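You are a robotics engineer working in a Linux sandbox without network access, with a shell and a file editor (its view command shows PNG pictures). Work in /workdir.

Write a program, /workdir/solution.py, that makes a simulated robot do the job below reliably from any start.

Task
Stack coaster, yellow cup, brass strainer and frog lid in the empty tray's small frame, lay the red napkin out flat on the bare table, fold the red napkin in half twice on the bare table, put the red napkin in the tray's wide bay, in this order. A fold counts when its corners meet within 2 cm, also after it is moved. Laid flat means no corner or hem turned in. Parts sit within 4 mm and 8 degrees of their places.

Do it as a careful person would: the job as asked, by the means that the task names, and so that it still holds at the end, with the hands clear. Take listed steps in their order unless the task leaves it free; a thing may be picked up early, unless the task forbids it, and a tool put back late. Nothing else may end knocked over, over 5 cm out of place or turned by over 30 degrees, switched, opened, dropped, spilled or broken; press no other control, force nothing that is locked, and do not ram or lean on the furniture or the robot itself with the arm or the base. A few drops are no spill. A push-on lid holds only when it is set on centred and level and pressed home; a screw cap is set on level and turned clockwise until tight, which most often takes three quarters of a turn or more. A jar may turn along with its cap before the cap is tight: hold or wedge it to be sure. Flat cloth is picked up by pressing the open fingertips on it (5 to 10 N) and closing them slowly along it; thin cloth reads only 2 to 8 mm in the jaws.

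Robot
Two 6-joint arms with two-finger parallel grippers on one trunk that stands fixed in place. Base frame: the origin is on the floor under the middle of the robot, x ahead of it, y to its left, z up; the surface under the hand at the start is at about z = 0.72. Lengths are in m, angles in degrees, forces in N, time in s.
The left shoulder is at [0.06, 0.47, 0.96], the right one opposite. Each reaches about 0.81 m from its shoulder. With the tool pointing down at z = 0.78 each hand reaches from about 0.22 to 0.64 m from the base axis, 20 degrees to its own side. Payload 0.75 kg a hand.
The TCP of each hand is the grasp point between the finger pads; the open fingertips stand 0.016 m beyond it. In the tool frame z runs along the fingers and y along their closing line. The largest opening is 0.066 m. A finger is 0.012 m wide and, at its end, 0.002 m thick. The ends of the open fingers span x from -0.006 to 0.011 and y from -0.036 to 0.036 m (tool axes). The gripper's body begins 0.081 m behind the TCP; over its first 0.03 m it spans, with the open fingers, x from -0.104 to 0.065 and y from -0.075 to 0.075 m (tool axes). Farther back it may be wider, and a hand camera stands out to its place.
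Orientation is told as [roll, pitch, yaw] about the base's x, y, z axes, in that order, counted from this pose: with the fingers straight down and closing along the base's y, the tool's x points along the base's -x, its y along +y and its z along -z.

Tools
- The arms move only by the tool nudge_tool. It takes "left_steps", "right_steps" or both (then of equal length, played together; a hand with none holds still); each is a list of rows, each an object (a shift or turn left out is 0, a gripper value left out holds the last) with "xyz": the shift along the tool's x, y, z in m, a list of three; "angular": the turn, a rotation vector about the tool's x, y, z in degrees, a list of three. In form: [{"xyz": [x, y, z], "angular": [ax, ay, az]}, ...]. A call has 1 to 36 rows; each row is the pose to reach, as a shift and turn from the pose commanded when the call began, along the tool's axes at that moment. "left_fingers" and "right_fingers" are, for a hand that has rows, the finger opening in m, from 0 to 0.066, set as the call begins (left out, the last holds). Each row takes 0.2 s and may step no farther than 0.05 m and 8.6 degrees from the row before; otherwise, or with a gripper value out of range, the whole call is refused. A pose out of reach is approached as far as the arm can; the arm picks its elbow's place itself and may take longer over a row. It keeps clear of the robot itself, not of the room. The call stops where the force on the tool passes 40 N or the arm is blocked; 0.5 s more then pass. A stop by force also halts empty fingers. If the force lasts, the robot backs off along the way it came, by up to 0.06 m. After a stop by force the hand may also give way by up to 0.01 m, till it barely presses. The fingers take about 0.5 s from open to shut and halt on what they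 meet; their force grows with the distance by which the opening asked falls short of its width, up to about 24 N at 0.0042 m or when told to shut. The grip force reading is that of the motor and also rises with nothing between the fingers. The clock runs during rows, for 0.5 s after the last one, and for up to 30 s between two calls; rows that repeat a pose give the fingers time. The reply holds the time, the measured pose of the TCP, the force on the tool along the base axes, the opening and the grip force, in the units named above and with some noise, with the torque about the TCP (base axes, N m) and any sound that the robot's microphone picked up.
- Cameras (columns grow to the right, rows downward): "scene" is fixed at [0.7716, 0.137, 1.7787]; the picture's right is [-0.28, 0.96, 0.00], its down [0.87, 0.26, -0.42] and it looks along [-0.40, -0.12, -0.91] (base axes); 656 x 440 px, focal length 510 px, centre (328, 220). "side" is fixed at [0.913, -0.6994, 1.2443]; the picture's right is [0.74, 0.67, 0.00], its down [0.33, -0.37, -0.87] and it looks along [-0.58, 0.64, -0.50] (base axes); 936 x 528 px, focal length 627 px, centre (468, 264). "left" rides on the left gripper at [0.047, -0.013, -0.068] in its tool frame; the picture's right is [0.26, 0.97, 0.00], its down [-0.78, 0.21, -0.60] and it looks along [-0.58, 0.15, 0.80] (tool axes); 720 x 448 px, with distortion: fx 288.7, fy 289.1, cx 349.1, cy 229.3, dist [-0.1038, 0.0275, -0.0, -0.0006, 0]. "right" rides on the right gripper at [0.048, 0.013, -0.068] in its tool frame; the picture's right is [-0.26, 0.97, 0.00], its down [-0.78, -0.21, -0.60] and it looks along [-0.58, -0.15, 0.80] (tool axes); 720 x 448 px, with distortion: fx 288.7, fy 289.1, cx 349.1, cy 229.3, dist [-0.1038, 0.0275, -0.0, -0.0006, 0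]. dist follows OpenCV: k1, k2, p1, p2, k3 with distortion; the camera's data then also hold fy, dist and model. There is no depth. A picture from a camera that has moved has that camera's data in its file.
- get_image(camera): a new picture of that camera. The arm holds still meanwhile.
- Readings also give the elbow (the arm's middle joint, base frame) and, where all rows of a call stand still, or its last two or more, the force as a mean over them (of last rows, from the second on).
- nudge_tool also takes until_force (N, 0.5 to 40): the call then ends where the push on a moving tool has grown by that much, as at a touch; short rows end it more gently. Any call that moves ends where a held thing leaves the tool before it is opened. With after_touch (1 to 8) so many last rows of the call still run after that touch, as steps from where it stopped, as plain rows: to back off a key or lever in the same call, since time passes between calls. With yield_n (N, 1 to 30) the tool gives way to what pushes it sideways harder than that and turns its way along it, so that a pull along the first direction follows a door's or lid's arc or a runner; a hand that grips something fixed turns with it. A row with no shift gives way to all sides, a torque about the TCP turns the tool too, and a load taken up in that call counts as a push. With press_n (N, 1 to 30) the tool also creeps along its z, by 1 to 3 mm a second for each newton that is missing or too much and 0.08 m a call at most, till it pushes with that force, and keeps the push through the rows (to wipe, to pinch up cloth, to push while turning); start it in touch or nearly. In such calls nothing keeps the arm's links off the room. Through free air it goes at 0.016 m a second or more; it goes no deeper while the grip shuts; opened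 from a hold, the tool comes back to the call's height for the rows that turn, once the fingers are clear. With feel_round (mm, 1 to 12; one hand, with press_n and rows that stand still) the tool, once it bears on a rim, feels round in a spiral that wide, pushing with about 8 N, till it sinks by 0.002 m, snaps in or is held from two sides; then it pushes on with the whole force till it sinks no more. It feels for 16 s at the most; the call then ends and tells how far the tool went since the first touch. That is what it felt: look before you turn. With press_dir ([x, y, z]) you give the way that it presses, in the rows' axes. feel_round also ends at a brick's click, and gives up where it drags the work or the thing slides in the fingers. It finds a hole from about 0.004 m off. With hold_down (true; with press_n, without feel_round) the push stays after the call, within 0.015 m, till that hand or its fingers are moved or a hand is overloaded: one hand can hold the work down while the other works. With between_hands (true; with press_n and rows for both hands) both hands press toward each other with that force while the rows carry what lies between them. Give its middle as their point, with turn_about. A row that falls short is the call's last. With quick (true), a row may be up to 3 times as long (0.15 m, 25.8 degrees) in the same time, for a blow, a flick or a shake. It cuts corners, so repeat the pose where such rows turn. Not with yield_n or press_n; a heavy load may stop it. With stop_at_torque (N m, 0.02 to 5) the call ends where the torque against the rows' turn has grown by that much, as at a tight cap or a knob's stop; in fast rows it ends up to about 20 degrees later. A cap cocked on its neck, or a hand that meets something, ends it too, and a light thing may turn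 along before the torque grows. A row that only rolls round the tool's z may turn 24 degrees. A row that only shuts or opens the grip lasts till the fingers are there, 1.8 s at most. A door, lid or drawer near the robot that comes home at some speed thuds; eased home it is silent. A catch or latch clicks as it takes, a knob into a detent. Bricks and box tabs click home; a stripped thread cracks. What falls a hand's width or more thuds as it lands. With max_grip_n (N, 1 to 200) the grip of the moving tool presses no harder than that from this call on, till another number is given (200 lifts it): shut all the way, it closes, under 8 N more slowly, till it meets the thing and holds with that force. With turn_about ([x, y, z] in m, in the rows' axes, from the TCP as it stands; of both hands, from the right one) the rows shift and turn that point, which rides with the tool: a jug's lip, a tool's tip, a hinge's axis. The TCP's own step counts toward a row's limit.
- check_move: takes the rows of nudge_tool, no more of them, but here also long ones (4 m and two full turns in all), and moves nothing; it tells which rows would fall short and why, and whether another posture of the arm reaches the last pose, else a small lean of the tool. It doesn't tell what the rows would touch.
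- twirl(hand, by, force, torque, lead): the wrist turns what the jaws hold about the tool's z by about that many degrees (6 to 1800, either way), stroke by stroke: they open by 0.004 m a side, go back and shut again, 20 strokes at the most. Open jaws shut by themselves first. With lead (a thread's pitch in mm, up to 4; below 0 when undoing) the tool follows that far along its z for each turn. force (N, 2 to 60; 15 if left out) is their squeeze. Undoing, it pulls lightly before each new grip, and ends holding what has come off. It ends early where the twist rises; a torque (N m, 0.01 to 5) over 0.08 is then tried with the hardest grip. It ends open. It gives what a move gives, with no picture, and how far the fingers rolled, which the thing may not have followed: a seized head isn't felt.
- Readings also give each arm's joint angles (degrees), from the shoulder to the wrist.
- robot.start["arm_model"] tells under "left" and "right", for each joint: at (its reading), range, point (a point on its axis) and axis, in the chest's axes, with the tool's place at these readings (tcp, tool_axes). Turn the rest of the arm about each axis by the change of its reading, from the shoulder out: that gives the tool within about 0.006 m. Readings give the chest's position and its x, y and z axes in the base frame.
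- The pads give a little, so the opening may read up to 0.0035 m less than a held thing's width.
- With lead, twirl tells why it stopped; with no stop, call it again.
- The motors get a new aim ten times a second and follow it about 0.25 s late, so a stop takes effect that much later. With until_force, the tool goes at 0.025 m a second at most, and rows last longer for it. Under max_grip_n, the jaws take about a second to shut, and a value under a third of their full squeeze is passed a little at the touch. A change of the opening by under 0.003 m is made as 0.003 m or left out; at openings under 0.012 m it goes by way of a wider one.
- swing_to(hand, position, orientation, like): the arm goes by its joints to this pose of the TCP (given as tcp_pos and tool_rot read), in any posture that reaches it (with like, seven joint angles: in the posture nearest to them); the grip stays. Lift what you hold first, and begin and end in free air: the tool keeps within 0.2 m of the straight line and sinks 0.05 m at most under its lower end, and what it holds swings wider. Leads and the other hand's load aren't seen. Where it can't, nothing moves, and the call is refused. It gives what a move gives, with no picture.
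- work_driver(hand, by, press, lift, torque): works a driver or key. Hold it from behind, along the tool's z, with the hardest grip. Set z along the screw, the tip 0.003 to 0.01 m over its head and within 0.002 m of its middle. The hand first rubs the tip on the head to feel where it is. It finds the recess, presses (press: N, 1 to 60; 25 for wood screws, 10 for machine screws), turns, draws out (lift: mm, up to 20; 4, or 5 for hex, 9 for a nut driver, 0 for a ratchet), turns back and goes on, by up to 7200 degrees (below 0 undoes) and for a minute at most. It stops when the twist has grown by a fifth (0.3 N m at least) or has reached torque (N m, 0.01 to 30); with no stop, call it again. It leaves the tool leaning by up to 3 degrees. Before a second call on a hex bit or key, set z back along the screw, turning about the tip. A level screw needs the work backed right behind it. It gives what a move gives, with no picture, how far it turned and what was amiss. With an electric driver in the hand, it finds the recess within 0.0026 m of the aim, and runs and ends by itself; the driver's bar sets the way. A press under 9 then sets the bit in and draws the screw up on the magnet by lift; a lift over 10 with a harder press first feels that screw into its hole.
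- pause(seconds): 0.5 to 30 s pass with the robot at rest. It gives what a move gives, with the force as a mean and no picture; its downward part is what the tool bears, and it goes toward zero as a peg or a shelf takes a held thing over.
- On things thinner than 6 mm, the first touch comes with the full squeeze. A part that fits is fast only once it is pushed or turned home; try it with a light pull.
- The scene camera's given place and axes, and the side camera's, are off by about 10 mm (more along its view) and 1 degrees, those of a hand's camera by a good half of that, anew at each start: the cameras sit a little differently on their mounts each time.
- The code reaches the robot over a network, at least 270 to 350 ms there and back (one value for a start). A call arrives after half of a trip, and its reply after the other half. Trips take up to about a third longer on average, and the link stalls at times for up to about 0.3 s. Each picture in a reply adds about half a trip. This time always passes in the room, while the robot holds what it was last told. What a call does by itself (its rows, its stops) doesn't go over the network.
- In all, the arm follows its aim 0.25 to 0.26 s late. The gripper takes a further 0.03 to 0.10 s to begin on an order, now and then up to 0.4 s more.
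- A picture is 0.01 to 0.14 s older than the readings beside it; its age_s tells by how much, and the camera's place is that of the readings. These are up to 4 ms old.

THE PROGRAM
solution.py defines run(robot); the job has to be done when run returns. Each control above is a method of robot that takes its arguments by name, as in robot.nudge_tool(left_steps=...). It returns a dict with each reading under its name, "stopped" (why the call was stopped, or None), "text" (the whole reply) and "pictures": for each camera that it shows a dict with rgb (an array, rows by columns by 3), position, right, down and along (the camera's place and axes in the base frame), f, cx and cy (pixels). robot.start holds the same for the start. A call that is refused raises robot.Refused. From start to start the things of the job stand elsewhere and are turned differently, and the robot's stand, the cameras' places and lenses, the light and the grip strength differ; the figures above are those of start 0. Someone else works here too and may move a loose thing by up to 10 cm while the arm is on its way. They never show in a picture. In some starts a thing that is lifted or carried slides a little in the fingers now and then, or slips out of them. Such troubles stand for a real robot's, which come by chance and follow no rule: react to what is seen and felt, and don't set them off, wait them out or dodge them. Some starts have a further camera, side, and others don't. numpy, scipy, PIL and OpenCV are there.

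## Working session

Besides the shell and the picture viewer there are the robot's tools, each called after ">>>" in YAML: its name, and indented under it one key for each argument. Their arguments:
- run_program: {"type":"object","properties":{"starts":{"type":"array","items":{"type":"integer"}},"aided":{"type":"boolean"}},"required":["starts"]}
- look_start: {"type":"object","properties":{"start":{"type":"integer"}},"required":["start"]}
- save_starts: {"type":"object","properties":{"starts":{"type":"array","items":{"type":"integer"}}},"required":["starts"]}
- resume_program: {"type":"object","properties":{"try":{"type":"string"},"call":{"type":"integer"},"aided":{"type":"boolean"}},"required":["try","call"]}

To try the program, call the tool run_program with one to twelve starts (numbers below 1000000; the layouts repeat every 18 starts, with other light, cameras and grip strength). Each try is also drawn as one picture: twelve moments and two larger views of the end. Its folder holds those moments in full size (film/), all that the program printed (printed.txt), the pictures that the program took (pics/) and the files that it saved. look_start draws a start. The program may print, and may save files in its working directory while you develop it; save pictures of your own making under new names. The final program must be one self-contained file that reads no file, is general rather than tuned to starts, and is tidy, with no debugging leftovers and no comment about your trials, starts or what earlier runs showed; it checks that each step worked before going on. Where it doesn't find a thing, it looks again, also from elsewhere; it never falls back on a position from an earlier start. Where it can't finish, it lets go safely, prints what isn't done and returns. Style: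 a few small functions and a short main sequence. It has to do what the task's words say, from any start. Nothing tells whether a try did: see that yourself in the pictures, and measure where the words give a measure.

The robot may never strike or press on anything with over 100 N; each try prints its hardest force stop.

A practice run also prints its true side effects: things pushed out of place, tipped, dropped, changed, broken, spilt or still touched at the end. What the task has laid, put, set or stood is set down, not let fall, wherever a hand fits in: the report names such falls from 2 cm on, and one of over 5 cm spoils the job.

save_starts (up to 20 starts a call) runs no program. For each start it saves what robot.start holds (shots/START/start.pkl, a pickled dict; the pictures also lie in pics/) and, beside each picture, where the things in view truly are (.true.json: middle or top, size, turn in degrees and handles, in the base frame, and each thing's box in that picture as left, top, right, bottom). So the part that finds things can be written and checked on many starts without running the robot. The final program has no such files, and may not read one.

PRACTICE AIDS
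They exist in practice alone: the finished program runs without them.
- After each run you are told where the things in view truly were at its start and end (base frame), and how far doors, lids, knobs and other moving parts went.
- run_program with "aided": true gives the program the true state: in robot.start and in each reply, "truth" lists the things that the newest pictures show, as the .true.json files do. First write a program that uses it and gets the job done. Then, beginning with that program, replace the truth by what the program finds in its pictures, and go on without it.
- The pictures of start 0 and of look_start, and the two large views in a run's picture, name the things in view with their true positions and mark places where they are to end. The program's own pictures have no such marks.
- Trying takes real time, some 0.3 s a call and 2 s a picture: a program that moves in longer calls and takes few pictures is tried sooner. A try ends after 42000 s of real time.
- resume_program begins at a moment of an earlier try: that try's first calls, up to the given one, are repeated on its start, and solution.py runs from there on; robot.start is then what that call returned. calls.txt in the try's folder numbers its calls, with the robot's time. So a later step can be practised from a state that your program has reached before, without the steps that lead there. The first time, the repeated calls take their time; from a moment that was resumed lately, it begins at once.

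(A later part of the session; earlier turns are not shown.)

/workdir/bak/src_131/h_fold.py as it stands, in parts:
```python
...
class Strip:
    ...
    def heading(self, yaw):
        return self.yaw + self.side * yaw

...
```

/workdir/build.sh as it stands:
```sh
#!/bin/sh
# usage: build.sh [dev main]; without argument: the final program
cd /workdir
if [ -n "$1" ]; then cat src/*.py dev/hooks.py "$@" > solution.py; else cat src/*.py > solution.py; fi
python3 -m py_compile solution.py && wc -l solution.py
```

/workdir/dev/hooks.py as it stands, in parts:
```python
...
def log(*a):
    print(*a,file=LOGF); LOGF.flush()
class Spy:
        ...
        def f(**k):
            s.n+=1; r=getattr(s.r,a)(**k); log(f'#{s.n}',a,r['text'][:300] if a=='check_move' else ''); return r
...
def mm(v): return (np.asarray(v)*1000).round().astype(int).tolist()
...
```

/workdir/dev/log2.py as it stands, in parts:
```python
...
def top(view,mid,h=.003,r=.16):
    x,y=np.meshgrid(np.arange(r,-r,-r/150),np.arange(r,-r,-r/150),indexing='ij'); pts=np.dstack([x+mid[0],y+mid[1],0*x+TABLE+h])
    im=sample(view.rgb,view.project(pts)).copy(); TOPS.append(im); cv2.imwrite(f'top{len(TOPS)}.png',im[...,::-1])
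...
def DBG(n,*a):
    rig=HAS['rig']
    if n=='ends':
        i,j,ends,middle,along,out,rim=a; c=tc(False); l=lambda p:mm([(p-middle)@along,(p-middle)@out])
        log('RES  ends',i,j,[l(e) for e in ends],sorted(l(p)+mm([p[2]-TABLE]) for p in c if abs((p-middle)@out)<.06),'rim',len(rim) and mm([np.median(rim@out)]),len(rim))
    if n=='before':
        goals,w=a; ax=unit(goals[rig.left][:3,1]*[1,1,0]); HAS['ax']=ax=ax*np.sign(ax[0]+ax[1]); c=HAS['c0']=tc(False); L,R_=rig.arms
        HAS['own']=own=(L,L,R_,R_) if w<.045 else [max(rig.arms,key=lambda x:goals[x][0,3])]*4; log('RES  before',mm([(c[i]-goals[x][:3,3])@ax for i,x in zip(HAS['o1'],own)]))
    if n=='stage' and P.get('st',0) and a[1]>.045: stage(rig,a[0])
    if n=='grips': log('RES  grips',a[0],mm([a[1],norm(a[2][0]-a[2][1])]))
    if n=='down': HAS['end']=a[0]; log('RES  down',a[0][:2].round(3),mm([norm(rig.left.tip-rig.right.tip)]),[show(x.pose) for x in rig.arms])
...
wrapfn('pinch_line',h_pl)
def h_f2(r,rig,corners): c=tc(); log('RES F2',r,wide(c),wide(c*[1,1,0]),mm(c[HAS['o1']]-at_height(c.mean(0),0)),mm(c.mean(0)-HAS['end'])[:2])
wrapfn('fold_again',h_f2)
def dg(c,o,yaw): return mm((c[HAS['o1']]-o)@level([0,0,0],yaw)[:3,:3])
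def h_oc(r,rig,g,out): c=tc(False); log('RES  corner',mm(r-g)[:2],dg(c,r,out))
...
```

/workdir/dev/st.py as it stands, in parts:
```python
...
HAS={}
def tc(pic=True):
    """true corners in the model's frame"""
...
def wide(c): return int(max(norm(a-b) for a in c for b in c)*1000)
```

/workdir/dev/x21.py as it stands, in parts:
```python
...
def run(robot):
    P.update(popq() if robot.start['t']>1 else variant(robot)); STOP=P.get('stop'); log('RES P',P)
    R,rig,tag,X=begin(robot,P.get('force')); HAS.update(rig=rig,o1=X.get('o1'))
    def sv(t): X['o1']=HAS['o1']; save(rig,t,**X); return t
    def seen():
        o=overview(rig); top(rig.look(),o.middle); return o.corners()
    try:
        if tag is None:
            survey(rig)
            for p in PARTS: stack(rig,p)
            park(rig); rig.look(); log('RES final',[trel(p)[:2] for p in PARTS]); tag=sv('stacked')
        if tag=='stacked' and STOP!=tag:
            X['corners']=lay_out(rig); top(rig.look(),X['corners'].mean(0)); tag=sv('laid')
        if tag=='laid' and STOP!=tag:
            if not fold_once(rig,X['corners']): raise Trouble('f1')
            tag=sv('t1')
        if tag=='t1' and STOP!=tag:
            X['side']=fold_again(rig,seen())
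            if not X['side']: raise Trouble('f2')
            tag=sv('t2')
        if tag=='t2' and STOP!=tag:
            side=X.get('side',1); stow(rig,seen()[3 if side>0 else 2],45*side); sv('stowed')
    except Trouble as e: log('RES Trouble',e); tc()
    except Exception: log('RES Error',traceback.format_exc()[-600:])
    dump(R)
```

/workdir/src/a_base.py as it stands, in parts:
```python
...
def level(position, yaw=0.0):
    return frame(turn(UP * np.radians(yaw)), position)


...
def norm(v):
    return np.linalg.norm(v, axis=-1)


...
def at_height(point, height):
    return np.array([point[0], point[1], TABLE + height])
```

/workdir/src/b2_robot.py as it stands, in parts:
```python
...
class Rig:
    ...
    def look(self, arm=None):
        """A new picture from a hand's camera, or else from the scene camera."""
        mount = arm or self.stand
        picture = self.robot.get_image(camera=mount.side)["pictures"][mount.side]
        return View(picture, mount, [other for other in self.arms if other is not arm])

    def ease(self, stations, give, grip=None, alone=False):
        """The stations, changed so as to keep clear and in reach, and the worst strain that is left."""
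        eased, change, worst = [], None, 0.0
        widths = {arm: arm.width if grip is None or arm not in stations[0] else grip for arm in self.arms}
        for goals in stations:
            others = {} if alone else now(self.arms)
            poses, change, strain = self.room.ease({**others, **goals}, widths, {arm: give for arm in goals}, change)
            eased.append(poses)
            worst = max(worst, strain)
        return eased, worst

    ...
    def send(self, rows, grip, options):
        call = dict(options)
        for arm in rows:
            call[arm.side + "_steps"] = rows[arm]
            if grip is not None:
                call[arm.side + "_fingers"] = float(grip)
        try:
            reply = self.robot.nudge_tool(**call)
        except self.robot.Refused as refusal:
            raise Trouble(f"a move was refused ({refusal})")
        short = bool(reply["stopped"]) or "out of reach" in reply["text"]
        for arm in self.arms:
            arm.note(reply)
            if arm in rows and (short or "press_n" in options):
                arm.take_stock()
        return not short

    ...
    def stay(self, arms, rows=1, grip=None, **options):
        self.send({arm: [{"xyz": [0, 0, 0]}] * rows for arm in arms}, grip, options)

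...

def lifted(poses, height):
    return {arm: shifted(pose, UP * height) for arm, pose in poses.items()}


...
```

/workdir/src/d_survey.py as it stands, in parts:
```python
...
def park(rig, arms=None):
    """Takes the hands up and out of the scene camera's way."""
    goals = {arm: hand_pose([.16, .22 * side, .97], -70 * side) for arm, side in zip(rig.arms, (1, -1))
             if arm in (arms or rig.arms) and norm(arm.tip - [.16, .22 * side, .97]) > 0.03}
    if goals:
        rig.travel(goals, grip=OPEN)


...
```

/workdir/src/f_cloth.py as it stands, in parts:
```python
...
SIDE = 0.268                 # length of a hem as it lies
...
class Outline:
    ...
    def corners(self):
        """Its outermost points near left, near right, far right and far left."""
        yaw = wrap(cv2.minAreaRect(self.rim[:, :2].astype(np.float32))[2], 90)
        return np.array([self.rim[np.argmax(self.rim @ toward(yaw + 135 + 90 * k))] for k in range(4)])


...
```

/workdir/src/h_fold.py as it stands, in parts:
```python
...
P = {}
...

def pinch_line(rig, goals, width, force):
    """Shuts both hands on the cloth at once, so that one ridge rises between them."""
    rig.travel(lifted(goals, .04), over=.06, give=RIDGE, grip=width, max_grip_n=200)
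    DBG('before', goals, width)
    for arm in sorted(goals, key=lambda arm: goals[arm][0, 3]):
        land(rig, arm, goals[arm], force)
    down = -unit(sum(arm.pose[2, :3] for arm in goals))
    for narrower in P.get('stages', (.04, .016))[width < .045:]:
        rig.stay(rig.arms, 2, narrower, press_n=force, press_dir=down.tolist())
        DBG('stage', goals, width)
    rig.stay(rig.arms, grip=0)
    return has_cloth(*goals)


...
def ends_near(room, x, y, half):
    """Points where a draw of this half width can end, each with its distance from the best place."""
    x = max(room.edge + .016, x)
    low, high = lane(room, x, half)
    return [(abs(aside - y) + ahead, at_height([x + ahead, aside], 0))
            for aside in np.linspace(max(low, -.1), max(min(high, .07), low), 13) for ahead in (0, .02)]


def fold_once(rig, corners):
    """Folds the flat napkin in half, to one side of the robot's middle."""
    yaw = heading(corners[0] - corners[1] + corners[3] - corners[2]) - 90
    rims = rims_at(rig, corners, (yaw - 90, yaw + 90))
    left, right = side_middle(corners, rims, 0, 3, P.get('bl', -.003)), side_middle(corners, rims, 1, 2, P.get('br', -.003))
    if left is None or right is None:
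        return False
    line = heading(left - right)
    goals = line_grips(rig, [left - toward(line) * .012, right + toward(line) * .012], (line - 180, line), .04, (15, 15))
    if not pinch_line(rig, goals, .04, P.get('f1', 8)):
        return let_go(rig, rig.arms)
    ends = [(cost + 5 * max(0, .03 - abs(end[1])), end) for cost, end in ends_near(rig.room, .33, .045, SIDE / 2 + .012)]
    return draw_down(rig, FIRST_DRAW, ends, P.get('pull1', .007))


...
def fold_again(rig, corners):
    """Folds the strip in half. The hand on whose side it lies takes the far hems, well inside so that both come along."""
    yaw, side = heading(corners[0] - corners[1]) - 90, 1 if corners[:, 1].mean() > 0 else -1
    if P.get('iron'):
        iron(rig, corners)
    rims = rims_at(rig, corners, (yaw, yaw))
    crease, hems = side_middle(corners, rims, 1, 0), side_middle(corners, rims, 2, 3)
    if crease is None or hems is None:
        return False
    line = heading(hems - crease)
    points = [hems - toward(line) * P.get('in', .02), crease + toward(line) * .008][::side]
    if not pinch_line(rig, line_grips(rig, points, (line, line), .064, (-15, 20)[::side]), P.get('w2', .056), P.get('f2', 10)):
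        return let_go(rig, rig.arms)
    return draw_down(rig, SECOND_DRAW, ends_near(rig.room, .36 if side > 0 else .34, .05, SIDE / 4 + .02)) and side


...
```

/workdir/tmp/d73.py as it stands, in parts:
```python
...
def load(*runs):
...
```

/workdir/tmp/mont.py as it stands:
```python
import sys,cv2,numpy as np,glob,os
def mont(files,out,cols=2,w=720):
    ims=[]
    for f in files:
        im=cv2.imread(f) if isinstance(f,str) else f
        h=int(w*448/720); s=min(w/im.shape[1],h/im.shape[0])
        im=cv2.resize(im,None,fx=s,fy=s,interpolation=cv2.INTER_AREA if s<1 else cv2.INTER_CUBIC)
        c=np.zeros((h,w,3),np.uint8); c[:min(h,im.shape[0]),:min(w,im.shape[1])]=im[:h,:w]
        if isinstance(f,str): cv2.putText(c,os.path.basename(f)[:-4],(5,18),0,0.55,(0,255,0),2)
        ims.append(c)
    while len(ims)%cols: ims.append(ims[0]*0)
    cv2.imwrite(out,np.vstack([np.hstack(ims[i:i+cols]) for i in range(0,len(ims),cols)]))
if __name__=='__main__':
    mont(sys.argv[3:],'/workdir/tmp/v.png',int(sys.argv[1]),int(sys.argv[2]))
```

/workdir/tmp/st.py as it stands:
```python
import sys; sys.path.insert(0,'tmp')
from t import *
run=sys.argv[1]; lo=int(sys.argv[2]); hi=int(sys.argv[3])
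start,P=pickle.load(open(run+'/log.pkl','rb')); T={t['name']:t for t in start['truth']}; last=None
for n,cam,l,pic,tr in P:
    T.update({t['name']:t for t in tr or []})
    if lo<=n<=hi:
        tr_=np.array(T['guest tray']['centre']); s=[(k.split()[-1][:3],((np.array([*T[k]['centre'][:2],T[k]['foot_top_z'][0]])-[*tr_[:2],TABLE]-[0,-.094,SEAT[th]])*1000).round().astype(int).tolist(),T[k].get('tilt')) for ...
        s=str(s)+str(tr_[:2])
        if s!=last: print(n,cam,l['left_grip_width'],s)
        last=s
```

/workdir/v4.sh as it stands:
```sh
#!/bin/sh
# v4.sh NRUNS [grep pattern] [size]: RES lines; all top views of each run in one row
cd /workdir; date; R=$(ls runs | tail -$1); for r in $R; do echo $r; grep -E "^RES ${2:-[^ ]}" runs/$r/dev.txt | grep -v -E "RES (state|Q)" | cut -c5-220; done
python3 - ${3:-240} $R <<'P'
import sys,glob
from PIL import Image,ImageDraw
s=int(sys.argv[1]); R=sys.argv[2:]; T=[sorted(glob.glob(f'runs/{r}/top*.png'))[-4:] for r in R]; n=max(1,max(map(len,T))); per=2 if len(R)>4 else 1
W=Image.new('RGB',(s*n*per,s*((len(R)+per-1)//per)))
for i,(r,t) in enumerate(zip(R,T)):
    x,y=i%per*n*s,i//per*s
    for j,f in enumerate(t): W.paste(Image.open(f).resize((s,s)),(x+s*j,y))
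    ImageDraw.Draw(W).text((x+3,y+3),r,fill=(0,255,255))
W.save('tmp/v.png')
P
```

View /workdir/tmp/v.png

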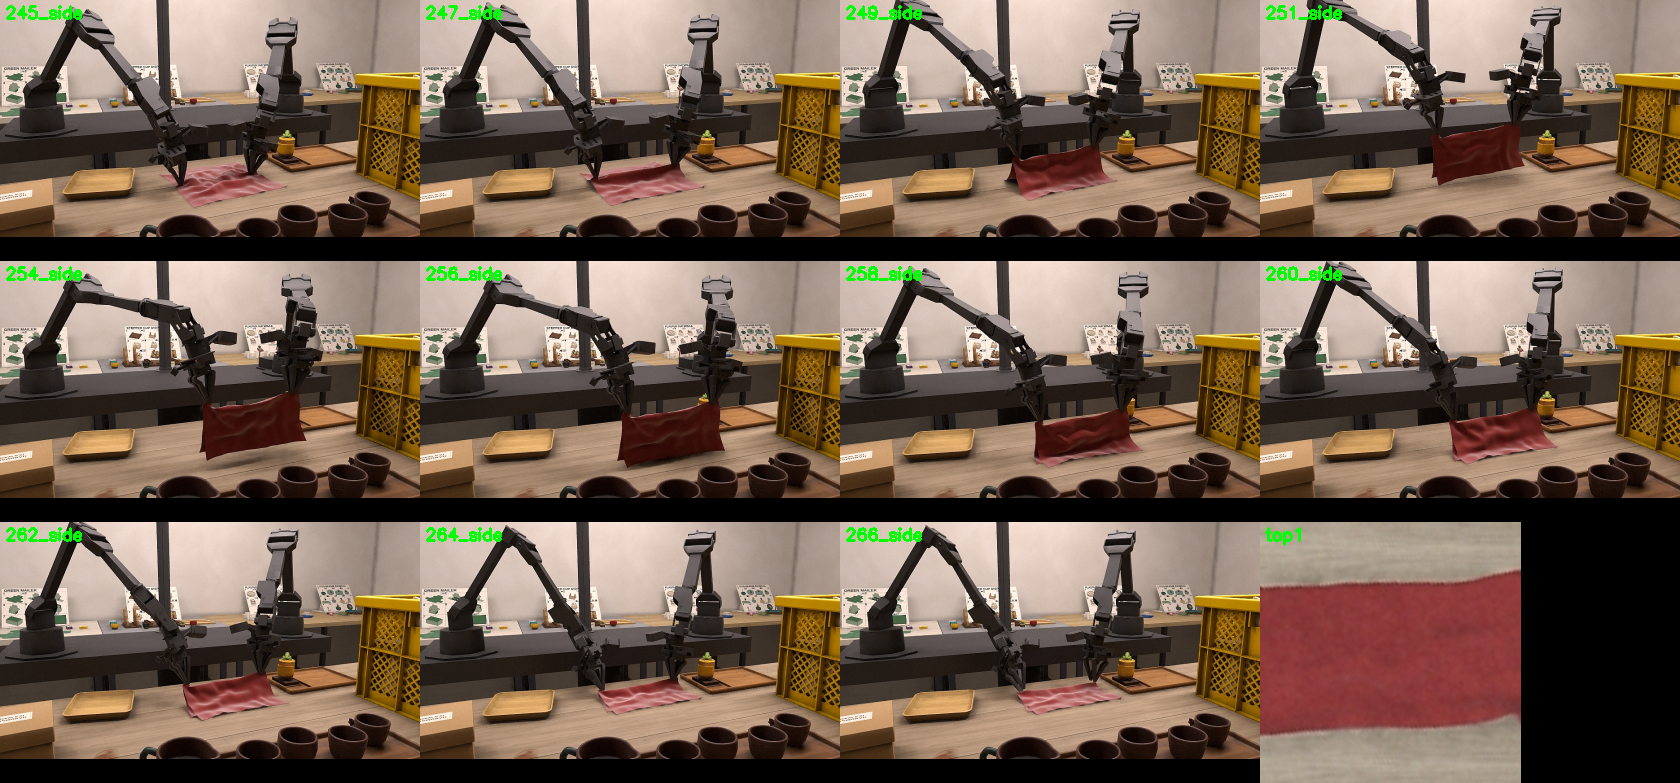

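```bash
cd /workdir
python3 - <<'E'
import pickle,glob,numpy as np,re
from numpy.linalg import norm
for d in sorted(glob.glob('runs/131_*'))+['runs/128_start0','runs/130_start9']:
    m=re.search(r'RES state laid (\d+)',open(d+'/dev.txt').read())
    if not m: continue
    n=int(m[1]); S,P=pickle.load(open(d+'/log.pkl','rb'))
    t=[x for p in P if p[0]<=n for x in (p[4] or []) if x['name']=='red napkin'][-1]
    c=np.array(t['own_corners']); k=[int(np.argmax((c-c.mean(0))[:,:2]@v)) for v in ([-1,1],[-1,-1],[1,-1],[1,1])]; q=c[k]
    print(d,k,'sides near,right,far,left',(norm((q-np.roll(q,-1,0))[:,:2],axis=1)*1000).round(),'diag NL-FR, NR-FL',(norm((q[:2]-q[2:])[:,:2],axis=1)*1000).round(),((q[:,2]-.72)*1000).round(),t['lies_open'],t['top_z'])
print(t)
E
python3 tmp/mont.py 4 400 runs/131_start{36,53,42,38,37,39,41,52}/top1.png 2>/dev/null || bash -c 'python3 tmp/mont.py 4 400 runs/131_start{36,53,42,38,37,39,41,52}/top1.png'
```

```text
runs/131_start36 [1, 2, 3, 0] sides near,right,far,left [257. 260. 272. 270.] diag NL-FR, NR-FL [365. 384.] [1. 5. 2. 4.] 0.89 0.737
runs/131_start37 [1, 2, 3, 0] sides near,right,far,left [265. 261. 275. 272.] diag NL-FR, NR-FL [371. 388.] [1. 9. 5. 3.] 0.94 0.734
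runs/131_start38 [1, 2, 3, 0] sides near,right,far,left [262. 267. 273. 274.] diag NL-FR, NR-FL [378. 383.] [ 5. 11.  5.  5.] 0.94 0.731
runs/131_start39 [0, 1, 2, 3] sides near,right,far,left [261. 263. 272. 261.] diag NL-FR, NR-FL [375. 373.] [19.  1.  1.  4.] 0.94 0.739
runs/131_start41 [0, 1, 2, 3] sides near,right,far,left [264. 279. 272. 257.] diag NL-FR, NR-FL [382. 376.] [18.  1.  1.  4.] 0.93 0.738
runs/131_start42 [1, 2, 3, 0] sides near,right,far,left [270. 254. 276. 276.] diag NL-FR, NR-FL [371. 390.] [4. 7. 6. 5.] 0.91 0.742
runs/131_start52 [0, 1, 2, 3] sides near,right,far,left [262. 269. 274. 272.] diag NL-FR, NR-FL [385. 376.] [9. 1. 8. 3.] 0.95 0.731
runs/131_start53 [1, 2, 3, 0] sides near,right,far,left [255. 268. 275. 271.] diag NL-FR, NR-FL [370. 385.] [ 1. 11.  2.  6.] 0.89 0.736
runs/128_start0 [1, 2, 3, 0] sides near,right,far,left [270. 265. 274. 268.] diag NL-FR, NR-FL [376. 386.] [1. 5. 2. 5.] 0.95 0.733
runs/130_start9 [1, 2, 3, 0] sides near,right,far,left [267. 266. 276. 270.] diag NL-FR, NR-FL [375. 388.] [ 1. 11.  2.  6.] 0.93 0.731
{'name': 'red napkin', 'centre': [0.405, -0.105, 0.723], 'corners': [[0.542, -0.233, 0.722], [0.539, 0.043, 0.726], [0.27, 0.025, 0.721], [0.276, -0.242, 0.731]], 'top_z': 0.731, 'own_corners': [[0.539, 0.043, 0.726], [0.27, 0.025, 0.721], [0.276, -0.242, 0.731], [0.542, -0.233, 0.722]], 'lies_open': 0.93}[ WARN:0@0.020] global loadsave.cpp:275 findDecoder imread_('runs/131_start38/top1.png'): can't open/read file: check file path/integrity
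Traceback (most recent call last):
  File "/workdir/tmp/mont.py", line 14, in <module>
    mont(sys.argv[3:],'/workdir/tmp/v.png',int(sys.argv[1]),int(sys.argv[2]))
    ~~~~^^^^^^^^^^^^^^^^^^^^^^^^^^^^^^^^^^^^^^^^^^^^^^^^^^^^^^^^^^^^^^^^^^^^^
  File "/workdir/tmp/mont.py", line 6, in mont
    h=int(w*448/720); s=min(w/im.shape[1],h/im.shape[0])
                              ^^^^^^^^
AttributeError: 'NoneType' object has no attribute 'shape'
```

View /workdir/tmp/v.png

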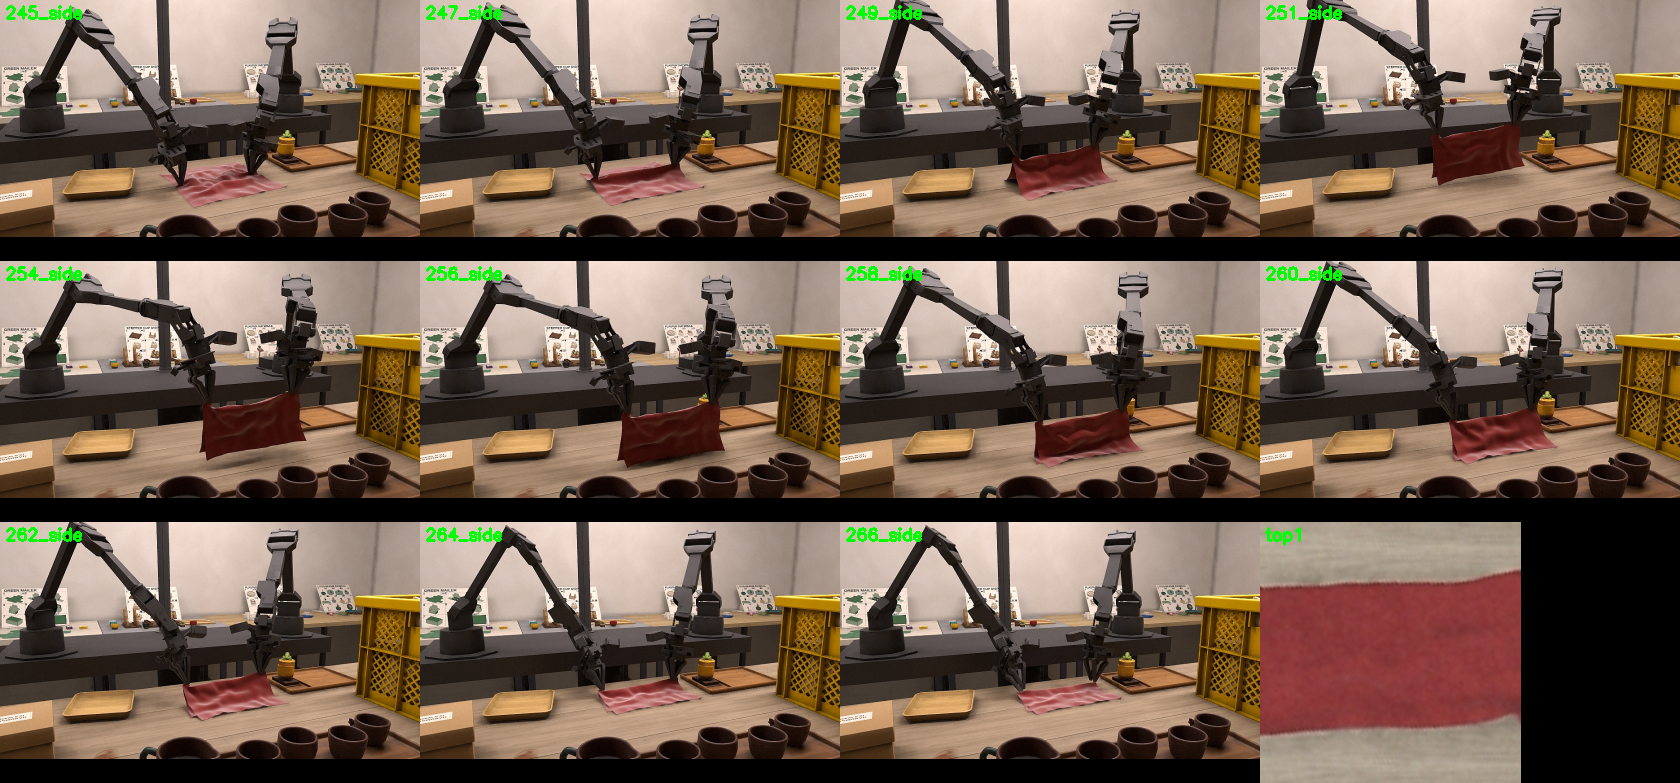

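```bash
cd /workdir
python3 - <<'E'
import re
p='src/b2_robot.py'; s=open(p).read()
s=s.replace('''            if grip is not None:
                call[arm.side + "_fingers"] = float(grip)''','''            if grip is not None:
                call[arm.side + "_fingers"] = float(opening(grip, arm))''')
s=s.replace("else grip for arm in self.arms}","else opening(grip, arm) for arm in self.arms}")
s=s.replace('''def lifted(poses''','''def opening(grip, arm):
    """A grip is one opening for all hands, or one for each."""
    return grip[arm] if isinstance(grip, dict) else grip


def lifted(poses''')
open(p,'w').write(s)
p='src/h_fold.py'; s=open(p).read()
s=s.replace('''def pinch_line(rig, goals, width, force):
    """Shuts both hands on the cloth at once, so that one ridge rises between them."""
''','''def pinch_line(rig, goals, widths, force):
    """Shuts both hands on the cloth at once, so that one ridge rises between them."""
    width = dict(zip(rig.arms, widths))
''')
s=s.replace('''    for narrower in P.get('stages', (.04, .016))[width < .045:]:
        rig.stay(rig.arms, 2, narrower, press_n=force, press_dir=down.tolist())
''','''    for narrower in P.get('stages', (.04, .016))[max(widths) < .045:]:
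        rig.stay(rig.arms, 2, {arm: min(narrower, width[arm]) for arm in width}, press_n=force, press_dir=down.tolist())
''')
s=s.replace("pinch_line(rig, goals, .04, P.get('f1', 8))","pinch_line(rig, goals, [P.get('w1', .03)] * 2, P.get('f1', 8))")
s=s.replace("(-15, 20)[::side]), P.get('w2', .056), P.get('f2', 10))","(-15, 20)[::side]), [P.get('w2', .056), P.get('wn', .03)][::side], P.get('f2', 10))")
s=s.replace("side = heading(corners[0] - corners[1]) - 90, 1 if corners[:, 1].mean() > 0 else -1","side = heading(corners[0] - corners[1]) - 90, P.get('side') or (1 if corners[:, 1].mean() > 0 else -1)")
s=s.replace("for cost, end in ends_near(rig.room, .33, .045, SIDE / 2 + .012)]","for cost, end in ends_near(rig.room, .33, P.get('y1', .045), SIDE / 2 + .012)]")
open(p,'w').write(s)
p='dev/log2.py'; s=open(p).read()
s=s.replace("goals,w=a; ax","goals,w=a; w=max(w.values()); ax").replace("and a[1]>.045","and max(a[1].values())>.045")
s=s.replace('''def h_f2(r,rig,corners): c=tc(); log('RES F2',r,wide(c),wide(c*[1,1,0]),mm(c[HAS['o1']]-at_height(c.mean(0),0)),mm(c.mean(0)-HAS['end'])[:2])''',
'''def h_f2(r,rig,corners):
    c=tc(); q=((c[HAS['o1']]-at_height(c.mean(0),0))*[1,r or 1,1]@level([0,0,0],45)[:3,:3]).T
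    log('RES F2',r,wide(c),'diag',mm(q[0]),'fan',mm(q[1]),'z',mm(q[2]),mm(c.mean(0)-HAS['end'])[:2])''')
open(p,'w').write(s)
E
./build.sh dev/st.py dev/log2.py dev/x21.py; cat > dev/q.txt <<'E'
dict(stop='t2')
dict(stop='t2')
dict(stop='t2')
E
```

```text
1806 solution.py
```

>>> resume_program:
  try: "runs/131_start53"
  call: 179
  aided: true

```text
start 53: the program ran to its end; ended at 364 s after 23 calls; force stops 0; side effects: none; picture: runs/152_start53/film.png
truly, at the start (base frame, m): wooden coaster middle [0.534, 0.303, 0.728], turned 107.0 degrees; yellow guest cup middle [0.534, 0.176, 0.745], turned 163.0 degrees; brass strainer middle [0.458, 0.067, 0.736], turned 55.0 degrees; frog lid middle [0.287, 0.162, 0.737], turned -83.0 degrees; red napkin middle [0.323, -0.311, 0.738], its own corners [[0.264, -0.223, 0.749], [0.231, -0.357, 0.748], [0.383, -0.4, 0.725], [0.41, -0.252, 0.73]], 31% lying open; bare table top [0.443, 0.09, 0.72], turned -90.0 degrees; tray's wide bay top [0.335, 0.414, 0.726], turned -90.0 degrees; bamboo dish middle [0.325, -0.312, 0.731], turned -102.0 degrees; guest tray middle [0.335, 0.37, 0.728], turned -90.0 degrees; spare wooden slat middle [0.642, 0.435, 0.886], turned -90.0 degrees
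truly, at the end (base frame, m): wooden coaster middle [0.336, 0.274, 0.734], turned 90.0 degrees; yellow guest cup middle [0.337, 0.274, 0.765], turned 157.0 degrees; brass strainer middle [0.338, 0.276, 0.784], turned 66.0 degrees; frog lid middle [0.338, 0.277, 0.811], turned -40.0 degrees; red napkin middle [0.401, 0.004, 0.723], its own corners [[0.528, 0.156, 0.726], [0.261, 0.123, 0.721], [0.28, -0.139, 0.727], [0.539, -0.12, 0.722]], 92% lying open; bare table top [0.443, 0.09, 0.72], turned -90.0 degrees; tray's wide bay top [0.335, 0.414, 0.726], turned -90.0 degrees; bamboo dish middle [0.326, -0.312, 0.731], turned -102.0 degrees; guest tray middle [0.335, 0.37, 0.728], turned -90.0 degrees; white-rimmed tasting cup middle [0.745, 0.203, 0.754], turned -160.0 degrees; moss-glazed tasting cup middle [0.749, 0.019, 0.754], turned 150.0 degrees; black tasting cup middle [0.774, -0.08, 0.756], turned 125.0 degrees; wooden tea tray middle [0.765, 0.065, 0.73], turned -91.0 degrees; tea serving jug middle [0.763, -0.219, 0.764], turned -130.0 degrees; pitted tasting cup middle [0.777, 0.107, 0.756], turned 175.0 degrees; gift box middle [0.57, -0.48, 0.768], turned -85.0 degrees
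```

>>> resume_program:
  try: "runs/131_start36"
  call: 182
  aided: true

```text
start 36: the program ran to its end; ended at 461 s after 72 calls; force stops 0; side effects: none; picture: runs/153_start36/film.png
truly, at the start (base frame, m): wooden coaster middle [0.597, 0.286, 0.728], turned 164.0 degrees; yellow guest cup middle [0.587, 0.156, 0.745], turned 103.0 degrees; brass strainer middle [0.428, 0.124, 0.736], turned 94.0 degrees; frog lid middle [0.366, 0.035, 0.737], turned -45.0 degrees; red napkin middle [0.399, -0.296, 0.738], its own corners [[0.318, -0.228, 0.749], [0.323, -0.365, 0.748], [0.481, -0.365, 0.725], [0.466, -0.215, 0.73]], 31% lying open; bare table top [0.493, 0.04, 0.72], turned -90.0 degrees; tray's wide bay top [0.385, 0.364, 0.726], turned -90.0 degrees; bamboo dish middle [0.401, -0.297, 0.731], turned -86.0 degrees; purple-banded tea cup middle [0.665, 0.535, 0.876], turned 171.0 degrees; wood-grain tea cup middle [0.711, 0.613, 0.87], turned 170.0 degrees; loop-handled frog bowl middle [0.711, 0.683, 0.835], turned -167.0 degrees
truly, at the end (base frame, m): wooden coaster middle [0.386, 0.225, 0.734], turned -90.0 degrees; yellow guest cup middle [0.386, 0.225, 0.765], turned 65.0 degrees; brass strainer middle [0.386, 0.226, 0.784], turned 99.0 degrees; frog lid middle [0.386, 0.226, 0.811], turned 6.0 degrees; red napkin middle [0.414, 0.04, 0.729], its own corners [[0.475, 0.131, 0.721], [0.459, 0.061, 0.722], [0.458, 0.071, 0.723], [0.458, 0.129, 0.723]], 27% lying open; bare table top [0.493, 0.04, 0.72], turned -90.0 degrees; tray's wide bay top [0.385, 0.364, 0.726], turned -90.0 degrees; guest tray middle [0.385, 0.32, 0.728], turned -90.0 degrees; bamboo dish middle [0.402, -0.297, 0.731], turned -86.0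 degrees; spare wooden slat middle [0.692, 0.385, 0.886], turned -90.0 degrees
```

>>> resume_program:
  try: "runs/128_start0"
  call: 173
  aided: true

```text
start 0: the program ran to its end; ended at 465 s after 69 calls; force stops 0; side effects: none; picture: runs/154_start0/film.png
truly, at the start (base frame, m): wooden coaster middle [0.597, 0.286, 0.728], turned 164.0 degrees; yellow guest cup middle [0.587, 0.156, 0.745], turned 103.0 degrees; brass strainer middle [0.428, 0.124, 0.736], turned 94.0 degrees; frog lid middle [0.366, 0.035, 0.737], turned -45.0 degrees; red napkin middle [0.399, -0.296, 0.738], its own corners [[0.318, -0.228, 0.749], [0.323, -0.365, 0.748], [0.481, -0.365, 0.725], [0.466, -0.215, 0.73]], 31% lying open; bare table top [0.493, 0.04, 0.72], turned -90.0 degrees; tray's wide bay top [0.385, 0.364, 0.726], turned -90.0 degrees; guest tray middle [0.385, 0.32, 0.728], turned -90.0 degrees; bamboo dish middle [0.401, -0.297, 0.731], turned -86.0 degrees; spare wooden slat middle [0.692, 0.385, 0.886], turned -90.0 degrees; white-rimmed tasting cup middle [0.795, 0.153, 0.754], turned -160.0 degrees
truly, at the end (base frame, m): wooden coaster middle [0.385, 0.226, 0.734], turned -90.0 degrees; yellow guest cup middle [0.384, 0.225, 0.765], turned 76.0 degrees; brass strainer middle [0.385, 0.225, 0.784], turned 100.0 degrees; frog lid middle [0.384, 0.224, 0.811], turned -6.0 degrees; red napkin middle [0.406, 0.05, 0.729], its own corners [[0.477, 0.109, 0.721], [0.477, 0.089, 0.721], [0.49, 0.097, 0.721], [0.457, 0.125, 0.721]], 25% lying open; bare table top [0.493, 0.04, 0.72], turned -90.0 degrees; tray's wide bay top [0.385, 0.364, 0.726], turned -90.0 degrees; guest tray middle [0.385, 0.32, 0.728], turned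 -90.0 degrees; bamboo dish middle [0.402, -0.297, 0.731], turned -86.0 degrees; spare wooden slat middle [0.692, 0.385, 0.886], turned -90.0 degrees
```

```bash
cd /workdir && ./v4.sh 3 '( before|[^ ])' 300 | cut -c1-250
```

```text
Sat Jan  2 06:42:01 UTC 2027
152_start53
P {'stop': 't2'}
 before [-132, 138, -129, 139]
pinch [1.9, 0.0] hand [1, 3] z [-1, -3] moved [13, -18, 15, 5] now [-120, 119, -118, 141]
F1 None T-B left [267, 33, 5] right [259, 19, -5] B [267, 121, 721] [286, -141, 727]
Trouble f1
153_start36
P {'stop': 't2'}
 before [-129, 141, -126, 134]
pinch [2.5, 1.9] hand [2, 3] z [-1, -2] moved [10, -13, 19, -12] now [-120, 126, -110, 119]
F1 True T-B left [21, 16, 3] right [16, 17, 4] B [110, 133, 1] [107, -142, 1]
 before [132, 147, -143, -126]
pinch [8.6, 2.1] hand [-4, 5] z [0, -3] moved [-37, -42, 16, 14] now [99, 109, -122, -108]
F2 1 71 diag [-29, 32, -22, 19] fan [-24, 14, -16, 25] z [2, 1, 3, 3] [102, 41]
154_start0
P {'stop': 't2'}
 before [-131, 136, -131, 134]
pinch [1.6, 1.9] hand [-1, 3] z [-1, -3] moved [9, -15, 21, -14] now [-122, 122, -112, 118]
F1 True T-B left [-10, 26, 0] right [16, 29, 2] B [118, 127, 11] [104, -150, 2]
 before [126, 153, -149, -122]
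pinch [2.7, 5.1] hand [-4, 7] z [1, -4] moved [-31, -34, 20, 25] now [98, 122, -126, -93]
F2 1 43 diag [-10, 4, 5, 1] fan [-13, 2, -16, 27] z [1, 1, 1, 1] [111, 53]
```

```bash
cd /workdir && grep -E "RES  (down|grips)" runs/15[34]*/dev.txt | cut -c1-200; python3 - <<'E'
import cv2,glob,numpy as np
ims=[]
for r in ('153_start36','154_start0'):
    fs=sorted(glob.glob(f'runs/{r}/pics/*side.png')); fs=[f for f in fs if int(f.split('/')[-1][:3])>200][-4:]
    row=[cv2.resize(cv2.imread(f)[290:490,370:670],(360,240)) for f in fs]+[cv2.resize(cv2.imread(f'runs/{r}/top1.png'),(240,240))]
    ims.append(np.hstack(row)); print(fs)
cv2.imwrite('tmp/v.png',np.vstack(ims))
E
```

```text
runs/153_start36/dev.txt:RES  grips [15 15] [0, 241]
runs/153_start36/dev.txt:RES  down [0.33  0.025] [229] ['hd-93 t27>-18', 'hd-269 t36>21']
runs/153_start36/dev.txt:RES  grips [10 35] [0, 104]
runs/153_start36/dev.txt:RES  down [0.36  0.056] [104] ['hd-265 t15>48', 'hd-264 t35>79']
runs/154_start0/dev.txt:RES  grips [15 15] [0, 248]
runs/154_start0/dev.txt:RES  down [0.33  0.029] [234] ['hd-94 t29>-17', 'hd-270 t38>21']
runs/154_start0/dev.txt:RES  grips [ 5 35] [0, 102]
runs/154_start0/dev.txt:RES  down [0.36  0.056] [102] ['hd-264 t12>26', 'hd-263 t34>78']
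['runs/153_start36/pics/243_side.png', 'runs/153_start36/pics/252_side.png', 'runs/153_start36/pics/286_side.png', 'runs/153_start36/pics/295_side.png']
['runs/154_start0/pics/230_side.png', 'runs/154_start0/pics/239_side.png', 'runs/154_start0/pics/274_side.png', 'runs/154_start0/pics/283_side.png']
```

View /workdir/tmp/v.png

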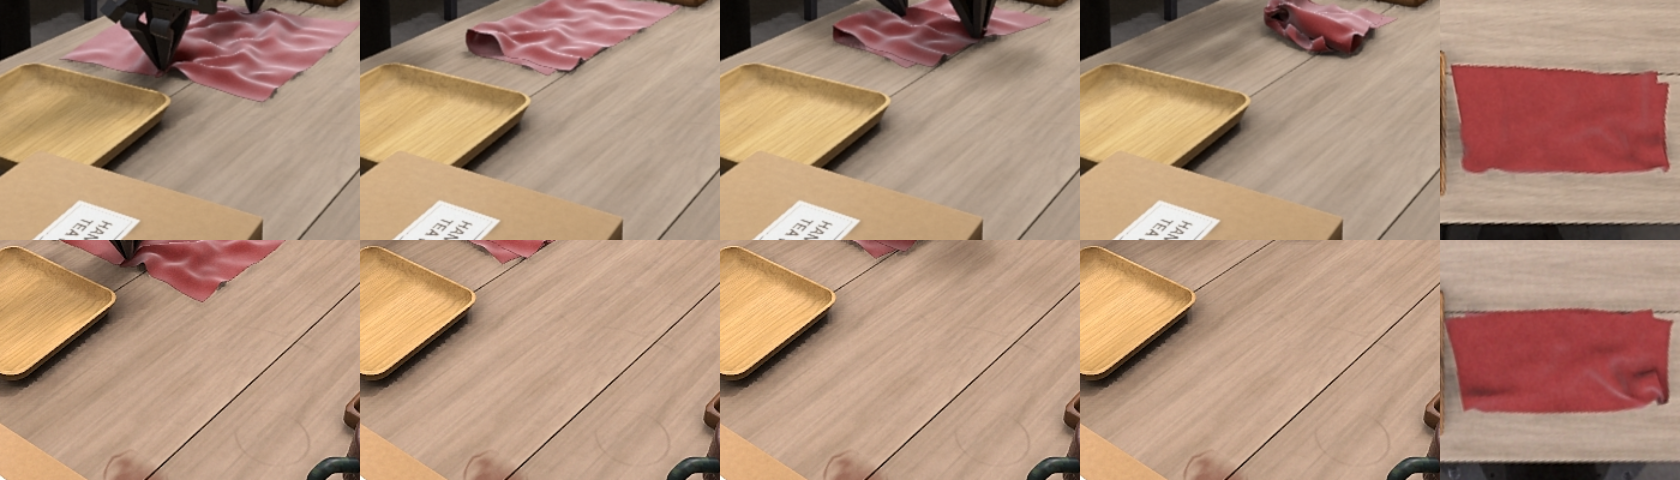

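```bash
cd /workdir
sed -i "s/P.get('w1', .03)/P.get('w1', .056)/; s/P.get('wn', .03)/P.get('wn', .056)/" src/h_fold.py
python3 - <<'E'
p='dev/log2.py'; s=open(p).read()
s=s.replace("(L,L,R_,R_) if w<.045 else","(L,L,R_,R_) if abs(ax[0])>.7 else").replace("and max(a[1].values())>.045","and abs(HAS['ax'][0])<.7")
open(p,'w').write(s)
p='dev/x21.py'; s=open(p).read()
s=s.replace("            tag=sv('t2')","            park(rig); top(rig.look(),tc(False).mean(0)-[.05,.05*X['side'],0],.008,.12); tag=sv('t2')")
open(p,'w').write(s)
E
./build.sh dev/st.py dev/log2.py dev/x21.py; cat > dev/q.txt <<'E'
dict(stop='t2')
dict(stop='t2')
dict(stop='t2')
E
```

```text
1806 solution.py
```

>>> resume_program:
  try: "runs/131_start53"
  call: 179
  aided: true

```text
start 53: the program ran to its end; ended at 490 s after 80 calls; force stops 0; side effects: none; picture: runs/155_start53/film.png
truly, at the start (base frame, m): wooden coaster middle [0.534, 0.303, 0.728], turned 107.0 degrees; yellow guest cup middle [0.534, 0.176, 0.745], turned 163.0 degrees; brass strainer middle [0.458, 0.067, 0.736], turned 55.0 degrees; frog lid middle [0.287, 0.162, 0.737], turned -83.0 degrees; red napkin middle [0.323, -0.311, 0.738], its own corners [[0.264, -0.223, 0.749], [0.231, -0.357, 0.748], [0.383, -0.4, 0.725], [0.41, -0.252, 0.73]], 31% lying open; bare table top [0.443, 0.09, 0.72], turned -90.0 degrees; tray's wide bay top [0.335, 0.414, 0.726], turned -90.0 degrees; bamboo dish middle [0.325, -0.312, 0.731], turned -102.0 degrees; guest tray middle [0.335, 0.37, 0.728], turned -90.0 degrees; spare wooden slat middle [0.642, 0.435, 0.886], turned -90.0 degrees
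truly, at the end (base frame, m): wooden coaster middle [0.336, 0.274, 0.734], turned 90.0 degrees; yellow guest cup middle [0.337, 0.274, 0.765], turned 157.0 degrees; brass strainer middle [0.338, 0.276, 0.784], turned 66.0 degrees; frog lid middle [0.338, 0.277, 0.811], turned -40.0 degrees; red napkin middle [0.408, 0.037, 0.73], its own corners [[0.472, 0.132, 0.721], [0.443, 0.0, 0.722], [0.492, 0.036, 0.736], [0.462, 0.123, 0.722]], 31% lying open; bare table top [0.443, 0.09, 0.72], turned -90.0 degrees; tray's wide bay top [0.335, 0.414, 0.726], turned -90.0 degrees; bamboo dish middle [0.326, -0.312, 0.731], turned -102.0 degrees; guest tray middle [0.335, 0.37, 0.728], turned -90.0 degrees
truly, parts that move: tea scale tare button slides from 0 (shut) to 2 (open) mm: -0 at the start, -0 to -0 on the way, -0 at the end
```

>>> resume_program:
  try: "runs/131_start36"
  call: 182
  aided: true

```text
start 36: the program ran to its end; ended at 494 s after 85 calls; force stops 0; side effects: none; picture: runs/156_start36/film.png
truly, at the start (base frame, m): wooden coaster middle [0.597, 0.286, 0.728], turned 164.0 degrees; yellow guest cup middle [0.587, 0.156, 0.745], turned 103.0 degrees; brass strainer middle [0.428, 0.124, 0.736], turned 94.0 degrees; frog lid middle [0.366, 0.035, 0.737], turned -45.0 degrees; red napkin middle [0.399, -0.296, 0.738], its own corners [[0.318, -0.228, 0.749], [0.323, -0.365, 0.748], [0.481, -0.365, 0.725], [0.466, -0.215, 0.73]], 31% lying open; bare table top [0.493, 0.04, 0.72], turned -90.0 degrees; tray's wide bay top [0.385, 0.364, 0.726], turned -90.0 degrees; bamboo dish middle [0.401, -0.297, 0.731], turned -86.0 degrees; purple-banded tea cup middle [0.665, 0.535, 0.876], turned 171.0 degrees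; wood-grain tea cup middle [0.711, 0.613, 0.87], turned 170.0 degrees; loop-handled frog bowl middle [0.711, 0.683, 0.835], turned -167.0 degrees
truly, at the end (base frame, m): wooden coaster middle [0.386, 0.225, 0.734], turned -90.0 degrees; yellow guest cup middle [0.386, 0.225, 0.765], turned 65.0 degrees; brass strainer middle [0.386, 0.226, 0.784], turned 99.0 degrees; frog lid middle [0.386, 0.226, 0.811], turned 6.0 degrees; red napkin middle [0.416, 0.044, 0.729], its own corners [[0.477, 0.137, 0.721], [0.47, 0.056, 0.721], [0.489, 0.0, 0.734], [0.439, 0.125, 0.722]], 30% lying open; bare table top [0.493, 0.04, 0.72], turned -90.0 degrees; tray's wide bay top [0.385, 0.364, 0.726], turned -90.0 degrees; guest tray middle [0.385, 0.32, 0.728], turned -90.0 degrees; bamboo dish middle [0.402, -0.297, 0.731], turned -86.0 degrees
```

>>> resume_program:
  try: "runs/128_start0"
  call: 173
  aided: true

```text
start 0: the program ran to its end; ended at 486 s after 70 calls; force stops 0; side effects: none; picture: runs/157_start0/film.png
truly, at the start (base frame, m): wooden coaster middle [0.597, 0.286, 0.728], turned 164.0 degrees; yellow guest cup middle [0.587, 0.156, 0.745], turned 103.0 degrees; brass strainer middle [0.428, 0.124, 0.736], turned 94.0 degrees; frog lid middle [0.366, 0.035, 0.737], turned -45.0 degrees; red napkin middle [0.399, -0.296, 0.738], its own corners [[0.318, -0.228, 0.749], [0.323, -0.365, 0.748], [0.481, -0.365, 0.725], [0.466, -0.215, 0.73]], 31% lying open; bare table top [0.493, 0.04, 0.72], turned -90.0 degrees; tray's wide bay top [0.385, 0.364, 0.726], turned -90.0 degrees; guest tray middle [0.385, 0.32, 0.728], turned -90.0 degrees; bamboo dish middle [0.401, -0.297, 0.731], turned -86.0 degrees; spare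 wooden slat middle [0.692, 0.385, 0.886], turned -90.0 degrees; white-rimmed tasting cup middle [0.795, 0.153, 0.754], turned -160.0 degrees
truly, at the end (base frame, m): wooden coaster middle [0.385, 0.226, 0.734], turned -90.0 degrees; yellow guest cup middle [0.384, 0.225, 0.765], turned 76.0 degrees; brass strainer middle [0.385, 0.225, 0.784], turned 100.0 degrees; frog lid middle [0.384, 0.224, 0.811], turned -6.0 degrees; red napkin middle [0.412, 0.051, 0.725], its own corners [[0.469, 0.138, 0.721], [0.489, 0.106, 0.721], [0.492, 0.092, 0.725], [0.463, 0.123, 0.724]], 29% lying open; bare table top [0.493, 0.04, 0.72], turned -90.0 degrees; tray's wide bay top [0.385, 0.364, 0.726], turned -90.0 degrees; guest tray middle [0.385, 0.32, 0.728], turned -90.0 degrees; bamboo dish middle [0.402, -0.297, 0.731], turned -86.0 degrees
```

```bash
cd /workdir && ./v4.sh 3 '( before|[^ ])' 260 | cut -c1-250
```

```text
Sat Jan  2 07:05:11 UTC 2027
155_start53
P {'stop': 't2'}
 before [-132, 138, -129, 139]
pinch [2.2, 2.2] hand [3, 2] z [-1, -3] moved [29, -15, 38, -11] now [-106, 120, -93, 126]
F1 True T-B left [7, 25, 4] right [30, 18, 1] B [108, 127, 1] [97, -145, 1]
 before [125, 149, -146, -130]
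pinch [7.1, 3.4] hand [-5, 5] z [1, -2] moved [-30, -40, 4, 17] now [100, 114, -138, -108]
F2 1 135 diag [-69, 45, -8, 32] fan [-34, 39, -43, 39] z [2, 1, 16, 2] [113, 15]
156_start36
P {'stop': 't2'}
 before [-129, 141, -126, 134]
pinch [3.2, 2.1] hand [0, 4] z [-1, -3] moved [24, -31, 39, -31] now [-105, 110, -90, 100]
F1 True T-B left [-2, 20, 7] right [15, 24, 3] B [109, 134, 1] [99, -140, 2]
 before [128, 148, -145, -122]
pinch [8.0, 7.6] hand [-5, 8] z [1, -3] moved [-39, -40, 10, 16] now [94, 113, -130, -100]
F2 1 138 diag [-16, 46, -42, 11] fan [-18, 35, -71, 53] z [1, 1, 14, 2] [108, 23]
157_start0
P {'stop': 't2'}
 before [-132, 136, -131, 134]
pinch [6.5, 9.5] hand [2, 1] z [-1, -3] moved [27, -20, 24, -21] now [-107, 113, -108, 113]
F1 True T-B left [-9, 14, 8] right [24, 18, 0] B [117, 139, 10] [102, -136, 1]
 before [129, 143, -145, -128]
pinch [8.9, 8.4] hand [-4, 7] z [1, -4] moved [-37, -31, 18, 19] now [96, 116, -123, -105]
F2 1 51 diag [1, 10, -6, -5] fan [-14, 23, -26, 17] z [1, 1, 5, 4] [114, 62]
```

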